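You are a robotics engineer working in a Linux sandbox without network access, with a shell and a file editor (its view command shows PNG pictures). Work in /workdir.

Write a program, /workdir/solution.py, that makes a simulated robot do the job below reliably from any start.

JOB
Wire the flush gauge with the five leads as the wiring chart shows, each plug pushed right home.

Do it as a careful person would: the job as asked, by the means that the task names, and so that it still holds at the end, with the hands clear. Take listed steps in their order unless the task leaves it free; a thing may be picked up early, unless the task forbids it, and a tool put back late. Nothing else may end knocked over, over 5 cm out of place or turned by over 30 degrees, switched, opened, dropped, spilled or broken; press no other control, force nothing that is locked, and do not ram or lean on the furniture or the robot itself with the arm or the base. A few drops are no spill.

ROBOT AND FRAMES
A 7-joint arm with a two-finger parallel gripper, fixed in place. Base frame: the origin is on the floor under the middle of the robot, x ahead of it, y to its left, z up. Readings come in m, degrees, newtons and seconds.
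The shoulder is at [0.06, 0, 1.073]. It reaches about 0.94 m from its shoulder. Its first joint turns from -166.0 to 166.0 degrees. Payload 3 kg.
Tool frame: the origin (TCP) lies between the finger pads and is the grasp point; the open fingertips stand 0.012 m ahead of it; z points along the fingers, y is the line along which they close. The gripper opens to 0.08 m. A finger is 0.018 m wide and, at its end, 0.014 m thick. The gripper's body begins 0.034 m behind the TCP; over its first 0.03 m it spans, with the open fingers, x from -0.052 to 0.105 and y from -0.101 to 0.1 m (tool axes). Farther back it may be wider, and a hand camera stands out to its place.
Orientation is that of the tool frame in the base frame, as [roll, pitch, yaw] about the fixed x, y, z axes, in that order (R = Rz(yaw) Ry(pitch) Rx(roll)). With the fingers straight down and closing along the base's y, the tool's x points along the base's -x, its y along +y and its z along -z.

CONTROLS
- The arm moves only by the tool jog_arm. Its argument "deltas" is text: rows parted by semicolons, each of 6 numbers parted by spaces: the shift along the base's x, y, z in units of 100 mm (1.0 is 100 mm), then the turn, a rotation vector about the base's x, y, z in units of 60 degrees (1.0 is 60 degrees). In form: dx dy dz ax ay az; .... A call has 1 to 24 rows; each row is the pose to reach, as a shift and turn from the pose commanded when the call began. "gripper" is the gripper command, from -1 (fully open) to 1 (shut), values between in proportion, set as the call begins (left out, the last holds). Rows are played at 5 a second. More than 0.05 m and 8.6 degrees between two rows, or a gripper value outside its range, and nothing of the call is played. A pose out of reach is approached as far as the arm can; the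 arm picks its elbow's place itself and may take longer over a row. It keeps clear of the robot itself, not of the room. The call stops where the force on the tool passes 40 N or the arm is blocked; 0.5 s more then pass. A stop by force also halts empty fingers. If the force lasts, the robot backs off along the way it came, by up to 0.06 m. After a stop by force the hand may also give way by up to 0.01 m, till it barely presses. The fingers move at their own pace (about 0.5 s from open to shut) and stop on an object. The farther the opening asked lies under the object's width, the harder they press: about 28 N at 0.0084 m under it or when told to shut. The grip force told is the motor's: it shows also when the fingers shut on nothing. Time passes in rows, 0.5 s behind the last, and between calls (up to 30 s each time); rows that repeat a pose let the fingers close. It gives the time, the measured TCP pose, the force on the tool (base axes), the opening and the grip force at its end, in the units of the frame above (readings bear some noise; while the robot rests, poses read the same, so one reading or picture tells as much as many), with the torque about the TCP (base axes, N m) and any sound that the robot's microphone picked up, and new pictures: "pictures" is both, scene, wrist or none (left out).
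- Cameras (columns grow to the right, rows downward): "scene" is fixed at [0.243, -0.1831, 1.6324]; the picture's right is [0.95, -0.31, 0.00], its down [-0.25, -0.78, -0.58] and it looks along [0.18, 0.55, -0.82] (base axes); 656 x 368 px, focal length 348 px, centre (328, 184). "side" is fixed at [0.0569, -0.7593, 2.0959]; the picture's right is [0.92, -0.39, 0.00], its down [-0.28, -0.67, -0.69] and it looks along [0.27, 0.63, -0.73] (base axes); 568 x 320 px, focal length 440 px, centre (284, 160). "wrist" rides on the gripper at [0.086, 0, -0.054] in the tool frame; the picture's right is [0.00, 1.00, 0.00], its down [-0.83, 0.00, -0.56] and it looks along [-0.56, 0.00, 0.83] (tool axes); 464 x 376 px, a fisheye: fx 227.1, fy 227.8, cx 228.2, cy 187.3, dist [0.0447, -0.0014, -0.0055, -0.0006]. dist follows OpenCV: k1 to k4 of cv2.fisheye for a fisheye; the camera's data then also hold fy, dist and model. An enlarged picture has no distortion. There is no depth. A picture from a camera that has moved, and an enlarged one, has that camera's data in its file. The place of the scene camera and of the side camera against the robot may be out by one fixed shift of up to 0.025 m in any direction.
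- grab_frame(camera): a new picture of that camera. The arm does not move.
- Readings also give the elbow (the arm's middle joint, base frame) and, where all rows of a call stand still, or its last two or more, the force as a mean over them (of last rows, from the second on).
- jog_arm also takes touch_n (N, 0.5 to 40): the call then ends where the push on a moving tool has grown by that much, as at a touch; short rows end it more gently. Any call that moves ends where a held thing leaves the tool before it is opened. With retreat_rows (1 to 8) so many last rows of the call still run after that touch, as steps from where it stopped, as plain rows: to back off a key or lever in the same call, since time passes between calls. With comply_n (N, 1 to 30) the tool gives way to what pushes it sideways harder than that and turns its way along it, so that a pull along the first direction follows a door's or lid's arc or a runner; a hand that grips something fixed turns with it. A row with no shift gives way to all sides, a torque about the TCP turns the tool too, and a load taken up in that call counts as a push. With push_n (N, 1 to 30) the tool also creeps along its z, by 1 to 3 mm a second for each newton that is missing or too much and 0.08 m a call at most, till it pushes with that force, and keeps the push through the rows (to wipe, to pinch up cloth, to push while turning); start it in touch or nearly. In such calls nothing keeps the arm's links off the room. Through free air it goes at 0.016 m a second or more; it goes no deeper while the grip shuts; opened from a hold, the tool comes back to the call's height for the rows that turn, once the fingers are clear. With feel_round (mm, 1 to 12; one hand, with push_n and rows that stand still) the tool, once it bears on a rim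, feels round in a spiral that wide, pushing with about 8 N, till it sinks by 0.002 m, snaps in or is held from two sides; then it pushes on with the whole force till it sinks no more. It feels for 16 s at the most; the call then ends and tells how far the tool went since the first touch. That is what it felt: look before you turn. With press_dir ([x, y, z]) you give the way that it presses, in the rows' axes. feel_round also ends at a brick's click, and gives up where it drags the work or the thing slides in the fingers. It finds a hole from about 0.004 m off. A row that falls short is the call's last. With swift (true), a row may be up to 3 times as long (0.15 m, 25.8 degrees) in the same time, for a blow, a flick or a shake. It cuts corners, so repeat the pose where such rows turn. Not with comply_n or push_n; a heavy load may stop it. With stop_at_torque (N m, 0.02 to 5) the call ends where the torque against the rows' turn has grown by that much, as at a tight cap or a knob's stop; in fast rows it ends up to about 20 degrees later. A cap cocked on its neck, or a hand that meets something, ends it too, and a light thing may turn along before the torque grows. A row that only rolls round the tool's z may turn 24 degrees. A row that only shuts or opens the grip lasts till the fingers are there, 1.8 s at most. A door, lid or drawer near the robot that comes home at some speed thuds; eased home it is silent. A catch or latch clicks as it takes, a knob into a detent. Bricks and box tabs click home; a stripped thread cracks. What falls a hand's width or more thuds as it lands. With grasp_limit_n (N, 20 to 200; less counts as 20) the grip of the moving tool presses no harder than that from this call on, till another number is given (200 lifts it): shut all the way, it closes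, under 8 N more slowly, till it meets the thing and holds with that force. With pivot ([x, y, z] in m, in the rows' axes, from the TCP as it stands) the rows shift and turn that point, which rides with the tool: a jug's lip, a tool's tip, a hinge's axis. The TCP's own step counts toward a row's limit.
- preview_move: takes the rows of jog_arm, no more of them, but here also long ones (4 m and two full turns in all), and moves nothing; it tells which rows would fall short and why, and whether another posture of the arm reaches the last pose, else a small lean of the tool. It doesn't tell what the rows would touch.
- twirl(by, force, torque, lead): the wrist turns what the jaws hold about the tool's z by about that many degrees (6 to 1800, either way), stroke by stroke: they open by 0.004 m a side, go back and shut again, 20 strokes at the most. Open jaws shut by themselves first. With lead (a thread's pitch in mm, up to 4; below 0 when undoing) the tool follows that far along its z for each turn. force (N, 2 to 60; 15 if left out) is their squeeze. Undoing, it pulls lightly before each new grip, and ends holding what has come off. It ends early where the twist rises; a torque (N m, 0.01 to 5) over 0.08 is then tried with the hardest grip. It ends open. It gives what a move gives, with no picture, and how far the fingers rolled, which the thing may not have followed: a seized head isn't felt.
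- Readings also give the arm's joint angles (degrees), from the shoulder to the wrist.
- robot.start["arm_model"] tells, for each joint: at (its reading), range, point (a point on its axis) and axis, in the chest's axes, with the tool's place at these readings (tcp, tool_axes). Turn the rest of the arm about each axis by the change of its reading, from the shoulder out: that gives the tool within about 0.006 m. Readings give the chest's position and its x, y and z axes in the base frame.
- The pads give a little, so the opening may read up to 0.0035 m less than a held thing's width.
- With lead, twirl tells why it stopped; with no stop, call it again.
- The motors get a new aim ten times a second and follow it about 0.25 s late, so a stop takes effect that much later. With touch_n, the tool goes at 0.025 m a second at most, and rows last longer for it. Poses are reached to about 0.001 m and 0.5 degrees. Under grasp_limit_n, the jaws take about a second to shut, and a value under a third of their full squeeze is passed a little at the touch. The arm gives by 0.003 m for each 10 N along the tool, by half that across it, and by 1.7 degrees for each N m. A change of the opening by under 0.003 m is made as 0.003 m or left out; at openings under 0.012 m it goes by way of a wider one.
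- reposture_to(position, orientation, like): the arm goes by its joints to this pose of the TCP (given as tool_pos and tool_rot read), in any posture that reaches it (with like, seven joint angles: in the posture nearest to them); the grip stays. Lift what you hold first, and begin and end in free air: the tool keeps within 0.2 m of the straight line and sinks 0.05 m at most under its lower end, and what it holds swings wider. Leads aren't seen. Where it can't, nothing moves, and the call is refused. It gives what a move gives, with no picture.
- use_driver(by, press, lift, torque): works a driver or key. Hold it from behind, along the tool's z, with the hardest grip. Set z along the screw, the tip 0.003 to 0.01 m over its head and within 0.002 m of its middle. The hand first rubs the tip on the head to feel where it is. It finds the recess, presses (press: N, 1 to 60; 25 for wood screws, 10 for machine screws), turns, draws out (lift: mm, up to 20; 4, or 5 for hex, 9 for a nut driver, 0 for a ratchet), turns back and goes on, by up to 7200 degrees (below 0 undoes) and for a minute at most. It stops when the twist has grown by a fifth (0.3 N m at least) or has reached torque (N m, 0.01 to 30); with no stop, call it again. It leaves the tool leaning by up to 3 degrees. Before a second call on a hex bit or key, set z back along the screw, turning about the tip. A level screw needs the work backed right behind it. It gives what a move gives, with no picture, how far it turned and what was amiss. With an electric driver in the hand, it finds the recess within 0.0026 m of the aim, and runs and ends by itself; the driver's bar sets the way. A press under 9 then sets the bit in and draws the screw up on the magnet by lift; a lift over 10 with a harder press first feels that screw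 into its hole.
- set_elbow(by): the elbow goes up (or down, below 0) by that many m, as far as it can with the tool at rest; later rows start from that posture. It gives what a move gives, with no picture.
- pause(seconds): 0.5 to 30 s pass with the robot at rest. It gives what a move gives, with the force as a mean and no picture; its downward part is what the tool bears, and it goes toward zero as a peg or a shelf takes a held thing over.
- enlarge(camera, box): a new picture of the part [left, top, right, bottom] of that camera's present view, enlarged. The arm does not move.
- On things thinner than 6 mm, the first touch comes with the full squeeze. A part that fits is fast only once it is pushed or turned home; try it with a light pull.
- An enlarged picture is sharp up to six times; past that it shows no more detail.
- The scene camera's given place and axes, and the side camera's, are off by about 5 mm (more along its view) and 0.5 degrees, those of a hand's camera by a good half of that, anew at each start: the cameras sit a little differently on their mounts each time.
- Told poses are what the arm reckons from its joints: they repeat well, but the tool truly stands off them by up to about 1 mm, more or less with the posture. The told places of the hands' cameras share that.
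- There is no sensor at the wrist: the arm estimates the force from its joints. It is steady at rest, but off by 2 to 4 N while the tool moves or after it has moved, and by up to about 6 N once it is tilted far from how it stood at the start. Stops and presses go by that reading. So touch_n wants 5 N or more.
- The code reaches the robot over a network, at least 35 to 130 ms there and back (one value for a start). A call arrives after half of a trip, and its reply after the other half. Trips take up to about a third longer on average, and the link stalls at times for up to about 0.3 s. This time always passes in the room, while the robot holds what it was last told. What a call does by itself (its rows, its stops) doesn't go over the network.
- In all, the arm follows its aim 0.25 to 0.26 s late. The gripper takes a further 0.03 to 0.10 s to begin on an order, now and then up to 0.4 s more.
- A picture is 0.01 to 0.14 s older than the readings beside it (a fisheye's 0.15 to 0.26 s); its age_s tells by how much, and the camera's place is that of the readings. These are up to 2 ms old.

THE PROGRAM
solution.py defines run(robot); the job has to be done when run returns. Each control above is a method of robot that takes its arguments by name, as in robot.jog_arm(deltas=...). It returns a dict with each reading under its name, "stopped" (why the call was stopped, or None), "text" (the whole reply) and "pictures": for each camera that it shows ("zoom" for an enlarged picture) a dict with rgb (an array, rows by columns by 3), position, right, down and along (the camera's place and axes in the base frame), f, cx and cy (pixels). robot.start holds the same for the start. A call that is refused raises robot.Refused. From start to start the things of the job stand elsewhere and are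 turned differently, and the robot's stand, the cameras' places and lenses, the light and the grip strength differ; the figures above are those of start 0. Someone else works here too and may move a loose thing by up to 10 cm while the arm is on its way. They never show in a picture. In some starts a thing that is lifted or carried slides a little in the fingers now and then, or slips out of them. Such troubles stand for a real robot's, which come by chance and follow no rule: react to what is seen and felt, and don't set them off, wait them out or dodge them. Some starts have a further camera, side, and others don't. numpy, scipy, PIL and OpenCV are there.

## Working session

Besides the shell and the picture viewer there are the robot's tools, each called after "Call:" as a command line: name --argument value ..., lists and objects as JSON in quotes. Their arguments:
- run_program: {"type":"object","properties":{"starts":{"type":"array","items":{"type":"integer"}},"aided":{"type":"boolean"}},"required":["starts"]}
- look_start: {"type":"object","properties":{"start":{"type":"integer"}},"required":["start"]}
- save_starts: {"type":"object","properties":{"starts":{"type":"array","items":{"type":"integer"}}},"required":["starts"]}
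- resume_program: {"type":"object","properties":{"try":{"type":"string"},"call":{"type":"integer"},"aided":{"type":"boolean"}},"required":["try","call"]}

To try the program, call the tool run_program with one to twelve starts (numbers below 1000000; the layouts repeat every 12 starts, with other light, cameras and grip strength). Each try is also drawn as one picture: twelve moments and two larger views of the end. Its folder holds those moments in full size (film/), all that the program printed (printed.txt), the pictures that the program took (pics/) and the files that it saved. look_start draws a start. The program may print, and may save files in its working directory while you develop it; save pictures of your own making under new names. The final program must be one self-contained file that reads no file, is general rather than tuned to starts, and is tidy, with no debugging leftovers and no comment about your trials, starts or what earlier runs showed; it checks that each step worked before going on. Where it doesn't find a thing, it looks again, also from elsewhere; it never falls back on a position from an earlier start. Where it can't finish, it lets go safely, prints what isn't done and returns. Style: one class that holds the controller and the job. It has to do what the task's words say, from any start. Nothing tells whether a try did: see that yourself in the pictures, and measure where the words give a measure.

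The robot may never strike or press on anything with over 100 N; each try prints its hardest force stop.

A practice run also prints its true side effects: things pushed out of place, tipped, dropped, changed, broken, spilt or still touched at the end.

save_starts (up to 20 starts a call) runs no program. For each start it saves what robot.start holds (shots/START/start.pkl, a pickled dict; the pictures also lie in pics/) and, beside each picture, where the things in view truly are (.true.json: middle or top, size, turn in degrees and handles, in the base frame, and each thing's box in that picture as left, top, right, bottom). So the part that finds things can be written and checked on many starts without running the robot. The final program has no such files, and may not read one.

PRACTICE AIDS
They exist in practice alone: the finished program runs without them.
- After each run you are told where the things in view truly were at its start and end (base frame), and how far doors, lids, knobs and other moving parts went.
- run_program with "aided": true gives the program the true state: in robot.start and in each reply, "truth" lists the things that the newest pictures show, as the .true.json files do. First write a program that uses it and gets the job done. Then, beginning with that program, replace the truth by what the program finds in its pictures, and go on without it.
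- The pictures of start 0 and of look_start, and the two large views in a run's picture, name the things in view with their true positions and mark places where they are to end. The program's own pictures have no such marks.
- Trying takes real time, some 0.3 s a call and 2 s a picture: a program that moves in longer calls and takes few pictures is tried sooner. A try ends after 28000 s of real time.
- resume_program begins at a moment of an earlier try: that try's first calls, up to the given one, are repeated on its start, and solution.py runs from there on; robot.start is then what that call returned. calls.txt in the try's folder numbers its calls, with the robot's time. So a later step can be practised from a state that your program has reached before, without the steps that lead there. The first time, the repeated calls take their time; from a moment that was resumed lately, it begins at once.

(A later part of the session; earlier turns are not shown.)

Call:
run_program --starts '[300,301,302,303,304,305,306,307,308,309,310,311]' --aided false

```text
start 300: the program ran to its end; ended at 2144 s after 1007 calls; force stops 0; side effects: none; picture: runs/041_start300/film.png
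truly, at the start (base frame, m): red lead middle [0.256, 0.347, 0.743]; red plug middle [0.266, 0.643, 0.747], turned -2.0 degrees; red plug middle [0.246, 0.052, 0.747], turned 178.0 degrees; yellow lead middle [0.323, 0.425, 0.743]; yellow plug middle [0.321, 0.721, 0.747], turned 0.0 degrees; yellow plug middle [0.328, 0.13, 0.747], turned -180.0 degrees; green lead middle [0.492, 0.25, 0.743]; green plug middle [0.536, 0.539, 0.747], turned -9.0 degrees; green plug middle [0.451, -0.038, 0.747], turned -179.0 degrees; blue lead middle [0.459, 0.245, 0.743]; blue plug middle [0.448, 0.537, 0.747], turned -3.0 degrees; blue plug middle [0.512, -0.043, 0.747], turned -176.0 degrees; black lead middle [0.489, 0.352, 0.743]; black plug middle [0.53, 0.645, 0.746], turned -7.0 degrees; black plug middle [0.423, 0.065, 0.746], turned 162.0 degrees
truly, at the end (base frame, m): red lead middle [0.414, 0.579, 0.775]; red plug middle [0.537, 0.71, 0.785], turned 91.0 degrees; red plug middle [0.536, 0.44, 0.784], turned -91.0 degrees; yellow lead middle [0.39, 0.536, 0.755]; yellow plug middle [0.536, 0.6, 0.785], turned -90.0 degrees; yellow plug middle [0.537, 0.49, 0.785], turned -90.0 degrees; green lead middle [0.409, 0.237, 0.757]; green plug middle [0.537, 0.34, 0.785], turned -90.0 degrees; green plug middle [0.536, 0.18, 0.786], turned -92.0 degrees; blue lead middle [0.401, 0.24, 0.758]; blue plug middle [0.537, 0.09, 0.785], turned 90.0 degrees; blue plug middle [0.537, 0.39, 0.785], turned 90.0 degrees; black lead middle [0.403, 0.148, 0.755]; black plug middle [0.536, -0.01, 0.785], turned -90.0 degrees; black plug middle [0.536, 0.29, 0.785], turned -90.0 degrees
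Trying again: the green plug cannot be taken as it lies
Trying again: the red plug has come out
Trying again: the fingers do not hold what they should
Trying again: something is in the way of the fingers
Trying again: something is in the way of the fingers
Trying again: the fingers do not hold what they should

start 301: the program ran to its end; ended at 1065 s after 481 calls; force stops 0; side effects: none; picture: runs/041_start301/film.png
truly, at the start (base frame, m): red lead middle [0.32, 0.344, 0.743]; red plug middle [0.355, 0.637, 0.747], turned -5.0 degrees; red plug middle [0.304, 0.05, 0.747], turned 174.0 degrees; yellow lead middle [0.344, 0.413, 0.743]; yellow plug middle [0.304, 0.705, 0.747], turned 7.0 degrees; yellow plug middle [0.387, 0.121, 0.747], turned -172.0 degrees; green lead middle [0.426, 0.363, 0.743]; green plug middle [0.41, 0.659, 0.747], turned 3.0 degrees; green plug middle [0.444, 0.068, 0.747], turned -177.0 degrees; blue lead middle [0.497, 0.193, 0.743]; blue plug middle [0.468, 0.488, 0.747], turned 6.0 degrees; blue plug middle [0.526, -0.101, 0.747], turned -174.0 degrees; black lead middle [0.556, 0.346, 0.743]; black plug middle [0.578, 0.641, 0.746], turned -4.0 degrees; black plug middle [0.534, 0.051, 0.746], turned 176.0 degrees
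truly, at the end (base frame, m): red lead middle [0.448, 0.538, 0.754]; red plug middle [0.587, 0.66, 0.785], turned -90.0 degrees; red plug middle [0.587, 0.39, 0.785], turned -90.0 degrees; yellow lead middle [0.437, 0.482, 0.757]; yellow plug middle [0.587, 0.55, 0.785], turned -90.0 degrees; yellow plug middle [0.587, 0.44, 0.785], turned -89.0 degrees; green lead middle [0.441, 0.228, 0.757]; green plug middle [0.587, 0.29, 0.785], turned -90.0 degrees; green plug middle [0.587, 0.13, 0.785], turned -90.0 degrees; blue lead middle [0.451, 0.199, 0.756]; blue plug middle [0.587, 0.34, 0.785], turned -90.0 degrees; blue plug middle [0.587, 0.04, 0.785], turned -90.0 degrees; black lead middle [0.45, 0.099, 0.756]; black plug middle [0.586, 0.24, 0.785], turned -90.0 degrees; black plug middle [0.586, -0.06, 0.785], turned -90.0 degrees

start 302: the program ran to its end; ended at 1150 s after 519 calls; force stops 0; side effects: none; picture: runs/041_start302/film.png
truly, at the start (base frame, m): red lead middle [0.318, 0.478, 0.743]; red plug middle [0.319, 0.774, 0.747], turned 0.0 degrees; red plug middle [0.317, 0.182, 0.747], turned 180.0 degrees; yellow lead middle [0.358, 0.279, 0.743]; yellow plug middle [0.358, 0.575, 0.747], turned 0.0 degrees; yellow plug middle [0.36, -0.017, 0.747], turned -180.0 degrees; green lead middle [0.467, 0.26, 0.743]; green plug middle [0.425, 0.552, 0.747], turned 8.0 degrees; green plug middle [0.511, -0.033, 0.747], turned -172.0 degrees; blue lead middle [0.558, 0.356, 0.743]; blue plug middle [0.574, 0.651, 0.747], turned -3.0 degrees; blue plug middle [0.543, 0.06, 0.748], turned 177.0 degrees; black lead middle [0.541, 0.183, 0.743]; black plug middle [0.499, 0.476, 0.746], turned 8.0 degrees; black plug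 middle [0.581, -0.109, 0.746], turned -172.0 degrees
truly, at the end (base frame, m): red lead middle [0.519, 0.506, 0.751]; red plug middle [0.586, 0.66, 0.785], turned -90.0 degrees; red plug middle [0.586, 0.39, 0.784], turned -88.0 degrees; yellow lead middle [0.438, 0.485, 0.756]; yellow plug middle [0.586, 0.55, 0.785], turned -90.0 degrees; yellow plug middle [0.586, 0.44, 0.785], turned -90.0 degrees; green lead middle [0.444, 0.197, 0.755]; green plug middle [0.587, 0.29, 0.785], turned -90.0 degrees; green plug middle [0.587, 0.13, 0.785], turned -90.0 degrees; blue lead middle [0.447, 0.195, 0.758]; blue plug middle [0.586, 0.34, 0.784], turned -88.0 degrees; blue plug middle [0.587, 0.04, 0.785], turned -90.0 degrees; black lead middle [0.449, 0.092, 0.756]; black plug middle [0.586, 0.24, 0.785], turned -90.0 degrees; black plug middle [0.587, -0.06, 0.785], turned -90.0 degrees

start 303: the program ran to its end; ended at 1089 s after 509 calls; force stops 0; side effects: none; picture: runs/041_start303/film.png
truly, at the start (base frame, m): red lead middle [0.361, 0.194, 0.743]; red plug middle [0.358, 0.49, 0.747], turned 1.0 degrees; red plug middle [0.364, -0.101, 0.747], turned -179.0 degrees; yellow lead middle [0.456, 0.277, 0.743]; yellow plug middle [0.424, 0.568, 0.747], turned 6.0 degrees; yellow plug middle [0.491, -0.008, 0.747], turned -156.0 degrees; green lead middle [0.477, 0.122, 0.743]; green plug middle [0.466, 0.414, 0.748], turned -2.0 degrees; green plug middle [0.488, -0.172, 0.747], turned -175.0 degrees; blue lead middle [0.558, 0.206, 0.743]; blue plug middle [0.578, 0.501, 0.747], turned -4.0 degrees; blue plug middle [0.538, -0.089, 0.747], turned 176.0 degrees; black lead middle [0.589, 0.082, 0.743]; black plug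 middle [0.592, 0.378, 0.746], turned -1.0 degrees; black plug middle [0.584, -0.213, 0.746], turned 179.0 degrees
truly, at the end (base frame, m): red lead middle [0.496, 0.437, 0.758]; red plug middle [0.636, 0.56, 0.785], turned -90.0 degrees; red plug middle [0.637, 0.29, 0.785], turned -90.0 degrees; yellow lead middle [0.486, 0.396, 0.758]; yellow plug middle [0.637, 0.45, 0.785], turned 90.0 degrees; yellow plug middle [0.637, 0.34, 0.785], turned 90.0 degrees; green lead middle [0.485, 0.111, 0.757]; green plug middle [0.637, 0.03, 0.785], turned -90.0 degrees; green plug middle [0.637, 0.19, 0.785], turned -90.0 degrees; blue lead middle [0.5, 0.1, 0.756]; blue plug middle [0.637, -0.06, 0.785], turned -90.0 degrees; blue plug middle [0.637, 0.24, 0.785], turned -90.0 degrees; black lead middle [0.504, 0.005, 0.755]; black plug middle [0.637, -0.16, 0.785], turned -90.0 degrees; black plug middle [0.636, 0.141, 0.785], turned -90.0 degrees

start 304: the program ran to its end; ended at 1054 s after 459 calls; force stops 0; side effects: none; picture: runs/041_start304/film.png
truly, at the start (base frame, m): red lead middle [0.338, 0.403, 0.743]; red plug middle [0.291, 0.695, 0.747], turned 10.0 degrees; red plug middle [0.384, 0.111, 0.747], turned -174.0 degrees; yellow lead middle [0.444, 0.424, 0.743]; yellow plug middle [0.398, 0.716, 0.747], turned 10.0 degrees; yellow plug middle [0.5, 0.133, 0.747], turned -173.0 degrees; green lead middle [0.357, 0.143, 0.743]; green plug middle [0.385, 0.438, 0.747], turned -4.0 degrees; green plug middle [0.337, -0.152, 0.747], turned 175.0 degrees; blue lead middle [0.4, 0.285, 0.743]; blue plug middle [0.403, 0.58, 0.747], turned -1.0 degrees; blue plug middle [0.396, -0.011, 0.747], turned 179.0 degrees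; black lead middle [0.483, 0.354, 0.743]; black plug middle [0.515, 0.645, 0.746], turned -3.0 degrees; black plug middle [0.443, 0.063, 0.746], turned 173.0 degrees
truly, at the end (base frame, m): red lead middle [0.396, 0.485, 0.756]; red plug middle [0.537, 0.61, 0.785], turned -90.0 degrees; red plug middle [0.537, 0.34, 0.784], turned -90.0 degrees; yellow lead middle [0.397, 0.466, 0.756]; yellow plug middle [0.537, 0.5, 0.785], turned -90.0 degrees; yellow plug middle [0.537, 0.39, 0.785], turned -90.0 degrees; green lead middle [0.387, 0.163, 0.756]; green plug middle [0.536, 0.24, 0.784], turned -90.0 degrees; green plug middle [0.537, 0.08, 0.784], turned -89.0 degrees; blue lead middle [0.401, 0.156, 0.756]; blue plug middle [0.537, -0.01, 0.785], turned -90.0 degrees; blue plug middle [0.536, 0.29, 0.784], turned -90.0 degrees; black lead middle [0.404, 0.051, 0.755]; black plug middle [0.536, -0.11, 0.785], turned -90.0 degrees; black plug middle [0.536, 0.19, 0.785], turned -90.0 degrees

start 305: the program ran to its end; ended at 1090 s after 505 calls; force stops 0; side effects: none; picture: runs/041_start305/film.png
truly, at the start (base frame, m): red lead middle [0.349, 0.278, 0.743]; red plug middle [0.337, 0.573, 0.747], turned 2.0 degrees; red plug middle [0.36, -0.018, 0.747], turned -178.0 degrees; yellow lead middle [0.395, 0.496, 0.743]; yellow plug middle [0.397, 0.791, 0.747], turned 0.0 degrees; yellow plug middle [0.395, 0.2, 0.747], turned 180.0 degrees; green lead middle [0.487, 0.195, 0.743]; green plug middle [0.563, 0.469, 0.747], turned -33.0 degrees; green plug middle [0.441, -0.095, 0.747], turned 168.0 degrees; blue lead middle [0.527, 0.294, 0.743]; blue plug middle [0.51, 0.583, 0.747], turned -12.0 degrees; blue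 plug middle [0.555, 0.001, 0.747], turned -175.0 degrees; black lead middle [0.48, 0.375, 0.743]; black plug middle [0.469, 0.67, 0.746], turned 2.0 degrees; black plug middle [0.49, 0.08, 0.747], turned -178.0 degrees
truly, at the end (base frame, m): red lead middle [0.447, 0.538, 0.757]; red plug middle [0.586, 0.66, 0.785], turned -90.0 degrees; red plug middle [0.586, 0.39, 0.785], turned -90.0 degrees; yellow lead middle [0.438, 0.497, 0.755]; yellow plug middle [0.587, 0.55, 0.785], turned -90.0 degrees; yellow plug middle [0.587, 0.44, 0.785], turned -90.0 degrees; green lead middle [0.443, 0.243, 0.754]; green plug middle [0.587, 0.13, 0.785], turned -90.0 degrees; green plug middle [0.587, 0.29, 0.785], turned -90.0 degrees; blue lead middle [0.452, 0.182, 0.756]; blue plug middle [0.587, 0.34, 0.785], turned -90.0 degrees; blue plug middle [0.587, 0.04, 0.785], turned -90.0 degrees; black lead middle [0.449, 0.089, 0.755]; black plug middle [0.586, 0.24, 0.785], turned -90.0 degrees; black plug middle [0.586, -0.06, 0.785], turned -90.0 degrees

start 306: the program ran to its end; ended at 1028 s after 486 calls; force stops 0; side effects: none; picture: runs/041_start306/film.png
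truly, at the start (base frame, m): red lead middle [0.359, 0.367, 0.743]; red plug middle [0.414, 0.657, 0.747], turned -11.0 degrees; red plug middle [0.305, 0.076, 0.747], turned 169.0 degrees; yellow lead middle [0.356, 0.226, 0.743]; yellow plug middle [0.315, 0.512, 0.747], turned 31.0 degrees; yellow plug middle [0.338, -0.068, 0.747], turned 175.0 degrees; green lead middle [0.408, 0.193, 0.743]; green plug middle [0.425, 0.488, 0.747], turned -3.0 degrees; green plug middle [0.392, -0.102, 0.747], turned 177.0 degrees; blue lead middle [0.573, 0.27, 0.743]; blue plug middle [0.573, 0.566, 0.747], turned 0.0 degrees; blue plug middle [0.573, -0.025, 0.747], turned 180.0 degrees; black lead middle [0.533, 0.163, 0.743]; black plug middle [0.505, 0.455, 0.746], turned 12.0 degrees; black plug middle [0.518, -0.131, 0.746], turned 176.0 degrees
truly, at the end (base frame, m): red lead middle [0.446, 0.436, 0.757]; red plug middle [0.587, 0.56, 0.785], turned -90.0 degrees; red plug middle [0.587, 0.29, 0.785], turned -90.0 degrees; yellow lead middle [0.439, 0.39, 0.755]; yellow plug middle [0.587, 0.45, 0.785], turned -90.0 degrees; yellow plug middle [0.587, 0.34, 0.785], turned -90.0 degrees; green lead middle [0.44, 0.091, 0.757]; green plug middle [0.587, 0.19, 0.785], turned -90.0 degrees; green plug middle [0.586, 0.03, 0.785], turned -90.0 degrees; blue lead middle [0.45, 0.089, 0.756]; blue plug middle [0.587, -0.06, 0.785], turned -90.0 degrees; blue plug middle [0.587, 0.24, 0.785], turned -90.0 degrees; black lead middle [0.45, -0.01, 0.755]; black plug middle [0.586, 0.14, 0.785], turned -90.0 degrees; black plug middle [0.586, -0.16, 0.784], turned -90.0 degrees

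start 307: the program ran to its end; ended at 1081 s after 483 calls; force stops 0; side effects: none; picture: runs/041_start307/film.png
truly, at the start (base frame, m): red lead middle [0.26, 0.288, 0.743]; red plug middle [0.253, 0.583, 0.747], turned 1.0 degrees; red plug middle [0.267, -0.008, 0.747], turned -179.0 degrees; yellow lead middle [0.399, 0.308, 0.743]; yellow plug middle [0.357, 0.601, 0.747], turned 8.0 degrees; yellow plug middle [0.443, 0.015, 0.747], turned -172.0 degrees; green lead middle [0.341, 0.219, 0.743]; green plug middle [0.385, 0.511, 0.748], turned -9.0 degrees; green plug middle [0.302, -0.075, 0.747], turned 173.0 degrees; blue lead middle [0.46, 0.111, 0.743]; blue plug middle [0.439, 0.406, 0.747], turned 4.0 degrees; blue plug middle [0.483, -0.184, 0.747], turned -176.0 degrees; black lead middle [0.499, 0.209, 0.743]; black plug middle [0.474, 0.504, 0.746], turned 5.0 degrees; black plug middle [0.523, -0.085, 0.746], turned -175.0 degrees
truly, at the end (base frame, m): red lead middle [0.396, 0.437, 0.757]; red plug middle [0.537, 0.56, 0.785], turned -90.0 degrees; red plug middle [0.537, 0.29, 0.785], turned -90.0 degrees; yellow lead middle [0.394, 0.422, 0.754]; yellow plug middle [0.537, 0.45, 0.785], turned -90.0 degrees; yellow plug middle [0.537, 0.34, 0.785], turned -90.0 degrees; green lead middle [0.39, 0.128, 0.757]; green plug middle [0.537, 0.19, 0.785], turned -90.0 degrees; green plug middle [0.537, 0.03, 0.785], turned -90.0 degrees; blue lead middle [0.401, 0.099, 0.756]; blue plug middle [0.537, 0.24, 0.785], turned -90.0 degrees; blue plug middle [0.537, -0.06, 0.785], turned -90.0 degrees; black lead middle [0.399, -0.006, 0.755]; black plug middle [0.536, 0.14, 0.785], turned -90.0 degrees; black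 plug middle [0.536, -0.16, 0.785], turned -90.0 degrees

start 308: the program ran to its end; ended at 1114 s after 496 calls; force stops 0; side effects: none; picture: runs/041_start308/film.png
truly, at the start (base frame, m): red lead middle [0.297, 0.484, 0.743]; red plug middle [0.34, 0.773, 0.747], turned -15.0 degrees; red plug middle [0.259, 0.193, 0.747], turned 169.0 degrees; yellow lead middle [0.312, 0.394, 0.744]; yellow plug middle [0.292, 0.687, 0.747], turned 0.0 degrees; yellow plug middle [0.315, 0.102, 0.747], turned -180.0 degrees; green lead middle [0.376, 0.378, 0.743]; green plug middle [0.386, 0.673, 0.747], turned -2.0 degrees; green plug middle [0.367, 0.082, 0.747], turned 178.0 degrees; blue lead middle [0.428, 0.23, 0.743]; blue plug middle [0.412, 0.525, 0.747], turned 3.0 degrees; blue plug middle [0.445, -0.065, 0.747], turned -177.0 degrees; black lead middle [0.526, 0.263, 0.743]; black plug middle [0.538, 0.558, 0.746], turned -3.0 degrees; black plug middle [0.511, -0.032, 0.746], turned 177.0 degrees
truly, at the end (base frame, m): red lead middle [0.399, 0.539, 0.753]; red plug middle [0.537, 0.39, 0.785], turned -90.0 degrees; red plug middle [0.536, 0.66, 0.784], turned -90.0 degrees; yellow lead middle [0.406, 0.483, 0.76]; yellow plug middle [0.537, 0.44, 0.785], turned 87.0 degrees; yellow plug middle [0.536, 0.55, 0.786], turned -89.0 degrees; green lead middle [0.393, 0.194, 0.757]; green plug middle [0.537, 0.29, 0.785], turned -90.0 degrees; green plug middle [0.537, 0.13, 0.785], turned -90.0 degrees; blue lead middle [0.399, 0.195, 0.756]; blue plug middle [0.537, 0.34, 0.785], turned -90.0 degrees; blue plug middle [0.537, 0.04, 0.785], turned -90.0 degrees; black lead middle [0.399, 0.099, 0.755]; black plug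 middle [0.536, 0.24, 0.785], turned -90.0 degrees; black plug middle [0.536, -0.06, 0.784], turned -90.0 degrees

start 309: the program ran to its end; ended at 1191 s after 527 calls; force stops 0; side effects: none; picture: runs/041_start309/film.png
truly, at the start (base frame, m): red lead middle [0.282, 0.198, 0.743]; red plug middle [0.29, 0.494, 0.747], turned -2.0 degrees; red plug middle [0.273, -0.098, 0.747], turned 178.0 degrees; yellow lead middle [0.36, 0.348, 0.743]; yellow plug middle [0.39, 0.643, 0.747], turned -6.0 degrees; yellow plug middle [0.333, 0.054, 0.747], turned 174.0 degrees; green lead middle [0.458, 0.275, 0.743]; green plug middle [0.407, 0.565, 0.747], turned 11.0 degrees; green plug middle [0.523, -0.012, 0.747], turned -166.0 degrees; blue lead middle [0.397, 0.182, 0.743]; blue plug middle [0.395, 0.477, 0.747], turned 0.0 degrees; blue plug middle [0.4, -0.114, 0.747], turned -180.0 degrees; black lead middle [0.494, 0.093, 0.742]; black plug middle [0.489, 0.387, 0.746], turned 1.0 degrees; black plug middle [0.497, -0.201, 0.746], turned -179.0 degrees
truly, at the end (base frame, m): red lead middle [0.396, 0.436, 0.757]; red plug middle [0.537, 0.56, 0.785], turned -90.0 degrees; red plug middle [0.537, 0.29, 0.785], turned -90.0 degrees; yellow lead middle [0.389, 0.397, 0.755]; yellow plug middle [0.537, 0.45, 0.785], turned -90.0 degrees; yellow plug middle [0.537, 0.34, 0.785], turned -90.0 degrees; green lead middle [0.392, 0.129, 0.755]; green plug middle [0.537, 0.19, 0.785], turned -90.0 degrees; green plug middle [0.537, 0.03, 0.785], turned -91.0 degrees; blue lead middle [0.399, 0.091, 0.757]; blue plug middle [0.537, 0.24, 0.785], turned -90.0 degrees; blue plug middle [0.537, -0.06, 0.785], turned -90.0 degrees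; black lead middle [0.403, 0.001, 0.755]; black plug middle [0.537, -0.16, 0.785], turned -90.0 degrees; black plug middle [0.536, 0.14, 0.785], turned -90.0 degrees

start 310: the program ran to its end; ended at 1763 s after 770 calls; force stops 1, the hardest at 40 N; side effects: none; picture: runs/041_start310/film.png
truly, at the start (base frame, m): red lead middle [0.252, 0.394, 0.743]; red plug middle [0.259, 0.69, 0.747], turned -1.0 degrees; red plug middle [0.246, 0.098, 0.747], turned 179.0 degrees; yellow lead middle [0.452, 0.502, 0.748]; yellow plug middle [0.371, 0.781, 0.747], turned -177.0 degrees; yellow plug middle [0.525, 0.225, 0.747], turned -2.0 degrees; green lead middle [0.448, 0.197, 0.743]; green plug middle [0.481, 0.484, 0.747], turned -23.0 degrees; green plug middle [0.439, -0.098, 0.747], turned 175.0 degrees; blue lead middle [0.47, 0.34, 0.743]; blue plug middle [0.525, 0.629, 0.747], turned -6.0 degrees; blue plug middle [0.43, 0.049, 0.747], turned 178.0 degrees; black lead middle [0.532, 0.408, 0.743]; black plug middle [0.537, 0.704, 0.746], turned 1.0 degrees; black plug middle [0.525, 0.113, 0.746], turned 179.0 degrees
truly, at the end (base frame, m): red lead middle [0.399, 0.529, 0.758]; red plug middle [0.536, 0.66, 0.785], turned -88.0 degrees; red plug middle [0.537, 0.39, 0.785], turned -91.0 degrees; yellow lead middle [0.388, 0.501, 0.756]; yellow plug middle [0.537, 0.55, 0.785], turned -90.0 degrees; yellow plug middle [0.537, 0.44, 0.785], turned -92.0 degrees; green lead middle [0.222, 0.347, 0.472]; green plug middle [0.214, 0.353, 0.767], turned 139.0 degrees; blue lead middle [0.4, 0.183, 0.756]; blue plug middle [0.537, 0.34, 0.785], turned -90.0 degrees; blue plug middle [0.537, 0.04, 0.785], turned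 -90.0 degrees; black lead middle [0.401, 0.094, 0.755]; black plug middle [0.536, -0.06, 0.785], turned -90.0 degrees; black plug middle [0.536, 0.24, 0.785], turned -90.0 degrees
Trying again: the red plug did not go home
Trying again: the fingers do not hold what they should
Trying again: the green plug did not go home
Stopped: too many steps failed
Not done: the green lead has 0 of its 2 plugs in.

start 311: the program ran to its end; ended at 983 s after 460 calls; force stops 0; side effects: none; picture: runs/041_start311/film.png
truly, at the start (base frame, m): red lead middle [0.419, 0.375, 0.743]; red plug middle [0.467, 0.665, 0.747], turned -6.0 degrees; red plug middle [0.376, 0.084, 0.747], turned 178.0 degrees; yellow lead middle [0.453, 0.46, 0.744]; yellow plug middle [0.429, 0.745, 0.747], turned -7.0 degrees; yellow plug middle [0.423, 0.179, 0.747], turned 159.0 degrees; green lead middle [0.481, 0.328, 0.743]; green plug middle [0.512, 0.622, 0.747], turned -5.0 degrees; green plug middle [0.451, 0.034, 0.747], turned 174.0 degrees; blue lead middle [0.556, 0.262, 0.744]; blue plug middle [0.463, 0.539, 0.751], turned 29.0 degrees; blue plug middle [0.622, -0.025, 0.747], turned -171.0 degrees; black lead middle [0.572, 0.154, 0.743]; black plug middle [0.618, 0.444, 0.746], turned -7.0 degrees; black plug middle [0.53, -0.136, 0.746], turned 171.0 degrees
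truly, at the end (base frame, m): red lead middle [0.497, 0.489, 0.757]; red plug middle [0.637, 0.61, 0.785], turned -90.0 degrees; red plug middle [0.637, 0.34, 0.785], turned -90.0 degrees; yellow lead middle [0.491, 0.45, 0.756]; yellow plug middle [0.637, 0.5, 0.785], turned -90.0 degrees; yellow plug middle [0.636, 0.39, 0.785], turned -90.0 degrees; green lead middle [0.49, 0.141, 0.757]; green plug middle [0.637, 0.24, 0.785], turned -90.0 degrees; green plug middle [0.637, 0.08, 0.785], turned -90.0 degrees; blue lead middle [0.499, 0.148, 0.756]; blue plug middle [0.637, 0.29, 0.785], turned -90.0 degrees; blue plug middle [0.637, -0.01, 0.785], turned -90.0 degrees; black lead middle [0.502, 0.048, 0.755]; black plug middle [0.637, -0.11, 0.785], turned -90.0 degrees; black plug middle [0.636, 0.19, 0.785], turned -90.0 degrees
```

```bash
cd /workdir; grep -v "^PLUGGED" runs/041_start310/log.txt | cut -c1-230 | tail -n +4 | grep -v " choice $" | head -150
```

```text
#29-41 t62 cpu4.4 scan bla(-30,-230,-90) bla(-20,364,95) blu(-125,-293,-90) blu(-30,292,85) gre(-117,-440,-95) gre(-73,146,65) red(-296,352,90) red(-310,-246,-95) yel(-29,-117,-90) yel(-183,444,95) plugged 0
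#41 t62 CHOICE drag black <G(-30,-164,12) h90 l0 o20 ->None r0>
#41-41 t62 cpu0.8 drag_goal <P(-190.0,-144.0,12.0) h90 l0 r0>
   ! #46 (-29.6,-163.7,14.0) h90 l0 F[0.3, 0.5, 0.3] w0.02 stopped in row 9: the force on the tool changed by as much as was asked; the commanded pose now lies on the row's line, as far along as the tool got  
#44-50 t82 cpu0.0 take None at (-30.6,-164.3,15.0) F[1.1, 0.4, 0.1] w0.0028
#56-69 t116 cpu3.1 scan bla(-184,-208,-85) bla(-20,350,85) blu(-127,-293,-90) blu(-31,291,85) gre(-118,-441,-95) gre(-72,145,65) red(-296,352,90) red(-310,-246,-95) yel(-59,-129,-85) yel(-207,445,105) plugged 0
#69 t116 CHOICE connect black <G(-184,-205,16) h-85 l14 o28 ->-0.1 r0>
#69-74 t130 cpu0.1 side_view h185 l14
#78-80 t144 cpu1.8 sight <black(-184.9,-207.8,7.1) h-84.6 p-1.6 s0.73> from <black(-184.0,-208.0,7.2) h-84.9 p0.0 s0.90>
#80-86 t155 cpu0.0 take None at (-185.3,-205.0,17.4) F[-0.2, 0.5, 0.3] w0.018
#86-95 t217 cpu1.1 draw_out landing (-180,-540,7)
   ! #97 (-27.6,-100.0,55.2) h0 l16 F[-2.0, 0.4, 2.1] w0.018 stopped in row 17: the force on the tool changed by as much as was asked; the commanded pose now lies on the row's line, as far along as the tool got  
   ! #98 (-20.3,-99.5,55.7) h0 l15 F[-15.4, -0.9, 4.5] w0.018  snap 
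#98-100 t232 cpu0.0 push 0.007301
#97-100 t232 cpu0.0 insert True at (-20.4,-99.5,55.6) F[-3.9, 0.7, 1.5] w0.018
#103-116 t254 cpu2.9 scan bla(-163,-500,-85) blu(-127,-295,-90) blu(-46,288,85) gre(-118,-442,-95) gre(-75,146,70) red(-296,353,90) red(-310,-246,-95) yel(-60,-130,-80) yel(-207,444,105) plugged 1
#116 t254 CHOICE connect black <G(-164,-488,17) h-85 l28 o28 ->-0.4 r0>
#116-121 t266 cpu0.0 side_view h185 l14
#125-127 t281 cpu1.9 sight <black(-164.1,-498.7,6.8) h-84.5 p-0.8 s0.72> from <black(-163.0,-500.0,7.2) h-84.9 p0.0 s0.91>
#127-131 t290 cpu0.0 take None at (-165.3,-486.2,17.2) F[0.1, 1.8, 0.9] w0.018
   ! #133 (-40.9,-399.9,55.0) h-0 l29 F[-1.2, 1.6, 0.8] w0.018 stopped in row 13: the force on the tool changed by as much as was asked; the commanded pose now lies on the row's line, as far along as the tool got  
   ! #134 (-31.7,-401.0,55.6) h0 l26 F[-3.5, 1.7, 3.3] w0.018 stopped in row 5: it sank and bears again, or is held from two sides; the commanded pose is now the measured one snap 
#133-135 t304 cpu0.0 insert True at (-31.7,-401.0,55.6) F[-3.5, 1.7, 3.3] w0.018
#137-150 t327 cpu2.9 scan blu(-127,-295,-90) blu(-46,288,85) gre(-118,-442,-95) gre(-75,146,70) red(-296,353,90) red(-310,-246,-95) yel(-60,-131,-80) yel(-207,445,105) plugged 2
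#150 t327 CHOICE connect blue <G(-127,-292,16) h-90 l14 o23 ->-0.3 r0>
#150-155 t340 cpu0.0 side_view h180 l14
#159-161 t354 cpu1.1 sight <blue(-126.9,-295.3,7.2) h-90.4 p0.2 s0.74> from <blue(-127.0,-295.0,7.2) h-89.9 p0.0 s0.93>
#161-165 t363 cpu0.0 take None at (-127.3,-292.1,16.1) F[0.0, 1.5, 2.0] w0.0136
   ! #166 (-159.5,-292.0,644.7) h-91 l14 F[0.8, 1.4, -1.5] w0.0136  thud 
#165-173 t419 cpu0.3 draw_out landing (-210,100,7)
   ! #175 (-27.6,-299.2,53.4) h0 l14 F[-4.1, 0.6, 1.1] w0.0136 stopped in row 17: the force on the tool changed by as much as was asked; the commanded pose now lies on the row's line, as far along as the tool got  
   ! #176 (-19.8,-299.1,53.8) h0 l13 F[-16.2, 0.8, 3.6] w0.0136  snap 
#176-178 t432 cpu0.0 push 0.0078
#175-178 t432 cpu0.0 insert True at (-19.8,-299.1,53.7) F[-4.3, 0.8, 0.7] w0.0136
#181-194 t455 cpu2.3 scan blu(-211,101,85) gre(-178,-276,-30) gre(-19,-323,-70) red(-296,353,90) red(-310,-246,-95) yel(-190,394,105) yel(-32,-180,-65) plugged 3
#194 t455 CHOICE connect blue <G(-211,98,16) h85 l14 o23 ->0.0 r0>
#194-199 t462 cpu0.1 side_view h-5 l14
#203-205 t472 cpu0.8 sight <blue(-211.5,102.4,7.2) h85.5 p0.1 s0.75> from <blue(-211.0,101.0,7.2) h85.1 p0.0 s0.94>
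#205-209 t480 cpu0.0 take None at (-211.5,99.2,15.8) F[0.2, 0.8, 0.9] w0.0136
   ! #212 (-18.9,-0.5,52.9) h0 l13 F[-18.6, -3.1, 2.7] w0.0136  snap 
#212-214 t496 cpu0.0 push 0.0073
#211-214 t496 cpu0.0 insert True at (-19.0,-0.5,52.9) F[-7.5, -0.9, 0.0] w0.0136
#217-230 t518 cpu2.6 scan gre(-176,-275,-30) gre(-19,-323,-70) red(-296,352,90) red(-310,-246,-95) yel(-190,393,105) yel(-33,-179,-65) plugged 4
#230 t518 CHOICE connect yellow <G(-189,390,16) h105 l14 o23 ->0.21 r0>
#230-235 t530 cpu0.1 side_view h15 l14
#239-241 t539 cpu0.8 sight <yellow(-189.8,392.0,7.3) h103.6 p-0.3 s0.78> from <yellow(-190.0,393.0,7.2) h105.1 p0.0 s0.93>
#241-245 t548 cpu0.0 take None at (-188.7,389.4,15.9) F[0.2, -0.4, 1.6] w0.014
#245-253 t607 cpu0.2 draw_out landing (-140,-200,7)
   ! #256 (-18.3,209.8,52.7) h-0 l14 F[-14.6, -6.1, 4.9] w0.014  snap 
#256-258 t621 cpu0.0 push 0.007701
#255-258 t621 cpu0.0 insert True at (-18.4,209.7,52.7) F[-4.7, -2.6, 2.3] w0.014
#261-274 t643 cpu2.5 scan gre(-176,-274,-25) gre(-18,-324,-70) red(-296,352,90) red(-310,-246,-95) yel(-139,-192,-95) plugged 5
#274 t643 CHOICE connect yellow <G(-139,-189,16) h-95 l14 o23 ->0.1 r0>
#274-279 t652 cpu0.0 side_view h175 l14
#283-285 t666 cpu0.8 sight <yellow(-138.7,-190.3,8.0) h-93.6 p-2.8 s0.77> from <yellow(-139.0,-192.0,7.2) h-94.9 p0.0 s0.94>
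#285-289 t674 cpu0.0 take None at (-138.3,-187.8,16.4) F[-0.5, 0.9, 2.3] w0.014
   ! #292 (-29.0,99.5,52.4) h-0 l16 F[-1.4, -2.7, 2.2] w0.014 stopped in row 15: the force on the tool changed by as much as was asked; the commanded pose now lies on the row's line, as far along as the tool got  
   ! #293 (-19.5,98.9,52.6) h0 l16 F[-2.8, -0.7, 0.9] w0.014 stopped in row 5: it sank and bears again, or is held from two sides; the commanded pose is now the measured one snap 
#292-294 t690 cpu0.0 insert True at (-19.5,98.9,52.6) F[-2.8, -0.7, 0.9] w0.014
#297-310 t716 cpu2.5 scan gre(-176,-274,-25) gre(-19,-322,110) red(-296,352,90) red(-310,-246,-95) plugged 6
#310 t716 CHOICE connect red <G(-296,349,16) h90 l14 o23 ->0.32 r12>
#310-315 t726 cpu0.1 side_view h0 l14
#319-321 t735 cpu1.0 sight <red(-296.1,351.0,7.3) h89.3 p-0.3 s0.78> from <red(-296.0,352.0,7.2) h90.1 p0.0 s0.94>
#321-325 t744 cpu0.0 take None at (-295.9,348.0,15.8) F[0.0, -0.6, 0.3] w0.014
#325-332 t799 cpu0.3 draw_out landing (-220,-10,7)
   ! #335 (-26.7,320.4,50.3) h1 l14 F[-0.3, -0.2, 1.7] w0.014 stopped in row 12: the force on the tool changed by as much as was asked; the commanded pose now lies on the row's line, as far along as the tool got  
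#335-336 t812 cpu0.0 push 0.001002
   ! #337 (-25.9,321.6,52.9) h0 l9 F[-0.8, 0.0, 1.0] w0.014 stopped in row 12: the force on the tool changed by as much as was asked; the commanded pose now lies on the row's line, as far along as the tool got  
#337-338 t816 cpu0.0 push 0.0004019
   ! #339 (-25.3,321.1,53.6) h-0 l4 F[-2.5, 0.0, -0.5] w0.014 stopped in row 11: the force on the tool changed by as much as was asked; the commanded pose now lies on the row's line, as far along as the tool got  
#339-340 t820 cpu0.0 push 0.0003025
   ! #341 (-24.8,320.1,56.4) h0 l-0 F[-3.5, 0.2, -1.1] w0.014 stopped in row 10: the force on the tool changed by as much as was asked; the commanded pose now lies on the row's line, as far along as the tool got  
#341-342 t824 cpu0.0 push 0.0001014
#334-342 t824 cpu0.1 insert False at (-24.8,320.1,56.4) F[-3.5, 0.2, -1.1] w0.014
#342-343 t828 cpu0.0 pull_out None
#325-343 plug_in TROUBLE the red plug did not go home | at (-52.1,319.8,56.1) w0.014
#343-354 t847 cpu0.1 lay None at (-131.7,298.9,66.5) F[1.0, -0.1, 0.1] w0.0388
#343-354 t847 cpu0.1 put_away None
#354-367 t864 cpu2.5 scan red(-221,-1,-45) red(-132,290,0) plugged 6
#367 t864 CHOICE fetch green <G(-36,-250,12) h90 l0 o23 ->-0.05 r0>
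   ! #372 (-35.1,-250.4,13.9) h90 l-0 F[-0.3, -0.4, 3.0] w0.0232 stopped in row 9: the force on the tool changed by as much as was asked; the commanded pose now lies on the row's line, as far along as the tool got  
#370-376 t881 cpu0.0 take None at (-36.4,-250.0,15.0) F[0.0, -0.1, 0.0] w0.0028
#376-383 t932 cpu0.2 draw_out landing (-160,-490,7)
#383-389 t947 cpu0.1 lay None at (-170.6,18.6,65.7) F[0.7, -0.4, -1.8] w0.028
   ! #390 (-166.0,301.0,290.0) h0 l-12 F[0.4, -0.9, 0.2] w0.028  thud 
#389-402 t967 cpu2.3 scan gre(-138,-261,-75) gre(-104,67,-70) red(-132,290,0) red(-223,-0,-45) plugged 6
#402 t967 CHOICE connect red <G(-135,290,16) h0 l14 o23 ->0.32 r12>
#402-407 t976 cpu0.1 side_view h90 l14
#411-413 t986 cpu1.0 sight <red(-133.3,289.6,7.3) h1.0 p0.3 s0.68> from <red(-132.0,290.0,7.2) h0.1 p0.0 s0.94>
#413-417 t994 cpu0.0 take None at (-136.4,289.6,16.2) F[-0.2, 0.8, 3.2] w0.014
#417-425 t1052 cpu0.3 draw_out landing (-170,30,7)
   ! #427 (-28.1,317.2,53.3) h0 l14 F[-0.8, -2.4, 1.8] w0.014 stopped in row 16: the force on the tool changed by as much as was asked; the commanded pose now lies on the row's line, as far along as the tool got  
   ! #428 (-19.0,317.4,53.4) h0 l14 F[-9.5, -5.7, 4.0] w0.014  snap 
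#428-430 t1066 cpu0.0 push 0.0091
#427-430 t1066 cpu0.0 insert True at (-19.0,317.4,53.4) F[-3.7, -3.8, 3.1] w0.014
#433-446 t1090 cpu3.3 scan gre(-137,-262,-75) gre(-105,64,-75) red(-175,17,-75) plugged 7
#446 t1090 CHOICE connect red <G(-176,20,16) h-75 l14 o23 ->0.05 r0>
#446-451 t1096 cpu0.0 side_view h15 l14
#455-457 t1106 cpu0.8 sight <red(-175.3,18.6,7.2) h-74.8 p-0.1 s0.74> from <red(-175.0,17.0,7.2) h-74.9 p0.0 s0.95>
#457-463 t1116 cpu0.0 take None at (-175.7,21.2,17.4) F[0.4, -0.7, 1.5] w0.0136
   ! #465 (-27.4,49.3,55.1) h-0 l14 F[-2.2, -0.2, 2.1] w0.014 stopped in row 17: the force on the tool changed by as much as was asked; the commanded pose now lies on the row's line, as far along as the tool got  
   ! #466 (-20.2,49.3,55.2) h-0 l14 F[-17.5, -4.0, 5.2] w0.014  snap 
#466-468 t1131 cpu0.0 push 0.0072
#465-468 t1131 cpu0.0 insert True at (-20.2,49.3,55.1) F[-3.2, -0.8, 2.0] w0.014
#471-484 t1154 cpu2.3 scan gre(-137,-261,-75) gre(-105,66,-75) plugged 8
#484 t1154 CHOICE drag green <G(-136,135,12) h150 l0 o19 ->None r0>
#484-484 t1154 cpu1.6 drag_goal <P(-276.0,55.0,12.0) h150 l0 r0>
   ! #489 (-136.0,135.0,13.8) h150 l0 F[0.2, -0.4, 2.0] w0.0188 stopped in row 9: the force on the tool changed by as much as was asked; the commanded pose now lies on the row's line, as far along as the tool got  
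#487-493 t1172 cpu0.0 take None at (-136.0,135.2,14.9) F[0.2, -1.0, 0.7] w0.0
#484-493 drag TROUBLE the fingers do not hold what they should | at (-136.0,135.2,14.9) w0.0
#493-495 t1176 cpu0.0 put_away None
#495-508 t1196 cpu2.5 scan gre(-138,-259,-75) gre(-105,65,-80) plugged 8
#508 t1196 CHOICE connect green <G(-141,-247,15) h-75 l7 o23 ->-0.05 r0>
#508-513 t1207 cpu0.0 side_view h195 l14
#517-519 t1221 cpu0.8 sight <green(-137.6,-258.6,7.3) h-74.7 p0.4 s0.74> from <green(-138.0,-259.0,7.2) h-74.9 p0.0 s0.95>
#519-523 t1229 cpu0.0 take None at (-140.8,-246.8,14.9) F[0.3, -0.9, 0.2] w0.014
#523-532 t1291 cpu0.2 draw_out landing (-160,-490,7)
   ! #535 (-27.6,-49.5,52.9) h0 l6 F[-18.8, -4.4, 3.4] w0.014  snap 
#535-537 t1305 cpu0.0 push 0.0075
#534-537 t1305 cpu0.0 insert True at (-27.6,-49.5,52.8) F[-6.9, -1.2, 1.1] w0.014
#540-553 t1330 cpu1.9 scan  plugged 9
#553 t1330 CHOICE replug green <G(-29,-50,53) h0 l6 o23 ->-0.05 r0>
#556-560 t1343 cpu0.0 take None at (-28.6,-49.7,52.7) F[0.0, 1.5, 1.6] w0.014
   ! #560 (-57.2,-50.2,52.3) h0 l7 F[1.2, 0.5, 0.9] w0.014  pop 
#560-561 t1347 cpu0.0 pull_out None
#561-569 t1402 cpu0.1 draw_out landing (-220,-490,7)
   ! #572 (-28.5,-49.9,52.0) h-0 l6 F[-21.3, -3.0, 3.8] w0.014  snap 
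#572-574 t1416 cpu0.0 push 0.0068
#571-574 t1416 cpu0.0 insert True at (-28.5,-49.9,51.9) F[-7.1, -1.4, 0.0] w0.014
#577-590 t1441 cpu2.9 scan  plugged 9
#590 t1441 CHOICE replug green <G(-29,-50,53) h0 l7 o23 ->-0.05 r0>
#593-597 t1454 cpu0.0 take None at (-28.4,-50.6,52.7) F[0.2, 0.1, 1.9] w0.014
   ! #597 (-56.2,-50.0,52.5) h0 l7 F[0.9, 0.1, 0.7] w0.0136  pop 
#597-598 t1458 cpu0.0 pull_out None
#598-606 t1513 cpu0.2 draw_out landing (-190,-430,7)
   ! #608 (-35.9,-50.3,50.1) h0 l7 F[-1.1, -0.4, 1.0] w0.0136 stopped in row 17: the force on the tool changed by as much as was asked; the commanded pose now lies on the row's line, as far along as the tool got  
   ! #609 (-34.5,-50.0,49.0) h0 l6 F[-2.4, 0.3, -1.6] w0.0136 stopped in row 11: the force on the tool changed by as much as was asked; the commanded pose now lies on the row's line, as far along as the tool got  
#609-610 t1526 cpu0.0 push 0.001401
   ! #611 (-33.1,-50.0,43.6) h0 l12 F[-5.1, 1.1, 1.5] w0.0136 stopped in row 12: the force on the tool changed by as much as was asked; the commanded pose now lies on the row's line, as far along as the tool got  
#611-612 t1531 cpu0.0 push 0.0017
   ! #613 (-32.9,-50.1,38.9) h0 l17 F[-4.5, 0.4, 0.5] w0.0136 stopped in row 10: the force on the tool changed by as much as was asked; the commanded pose now lies on the row's line, as far along as the tool got  
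#613-614 t1535 cpu0.0 push 0.0001998
#608-614 t1535 cpu0.0 insert False at (-32.9,-50.1,38.9) F[-4.5, 0.4, 0.5] w0.0136
#614-615 t1539 cpu0.0 pull_out None
#598-615 plug_in TROUBLE the green plug did not go home | at (-59.4,-50.3,40.1) w0.0136
   ! #618 (-219.9,9.8,22.0) h0 l17 F[-0.6, 1.0, 3.0] w0.0136 stopped in row 3: the force on the tool changed by as much as was asked; the commanded pose now lies on the row's line, as far along as the tool got  
   ! #621 (-219.3,11.1,26.4) h-0 l16 F[0.6, 0.8, 7.2] w0.0388 stopped in row 3: the force on the tool passed its limit at 40 N (the readings are from after the stop); the commanded pose is now the measured one  
#615-623 t1554 cpu0.1 lay None at (-219.6,10.2,74.5) F[0.7, 0.0, 0.9] w0.0388
#615-623 t1554 cpu0.1 put_away None
#623-636 t1573 cpu1.8 scan  plugged 8
```

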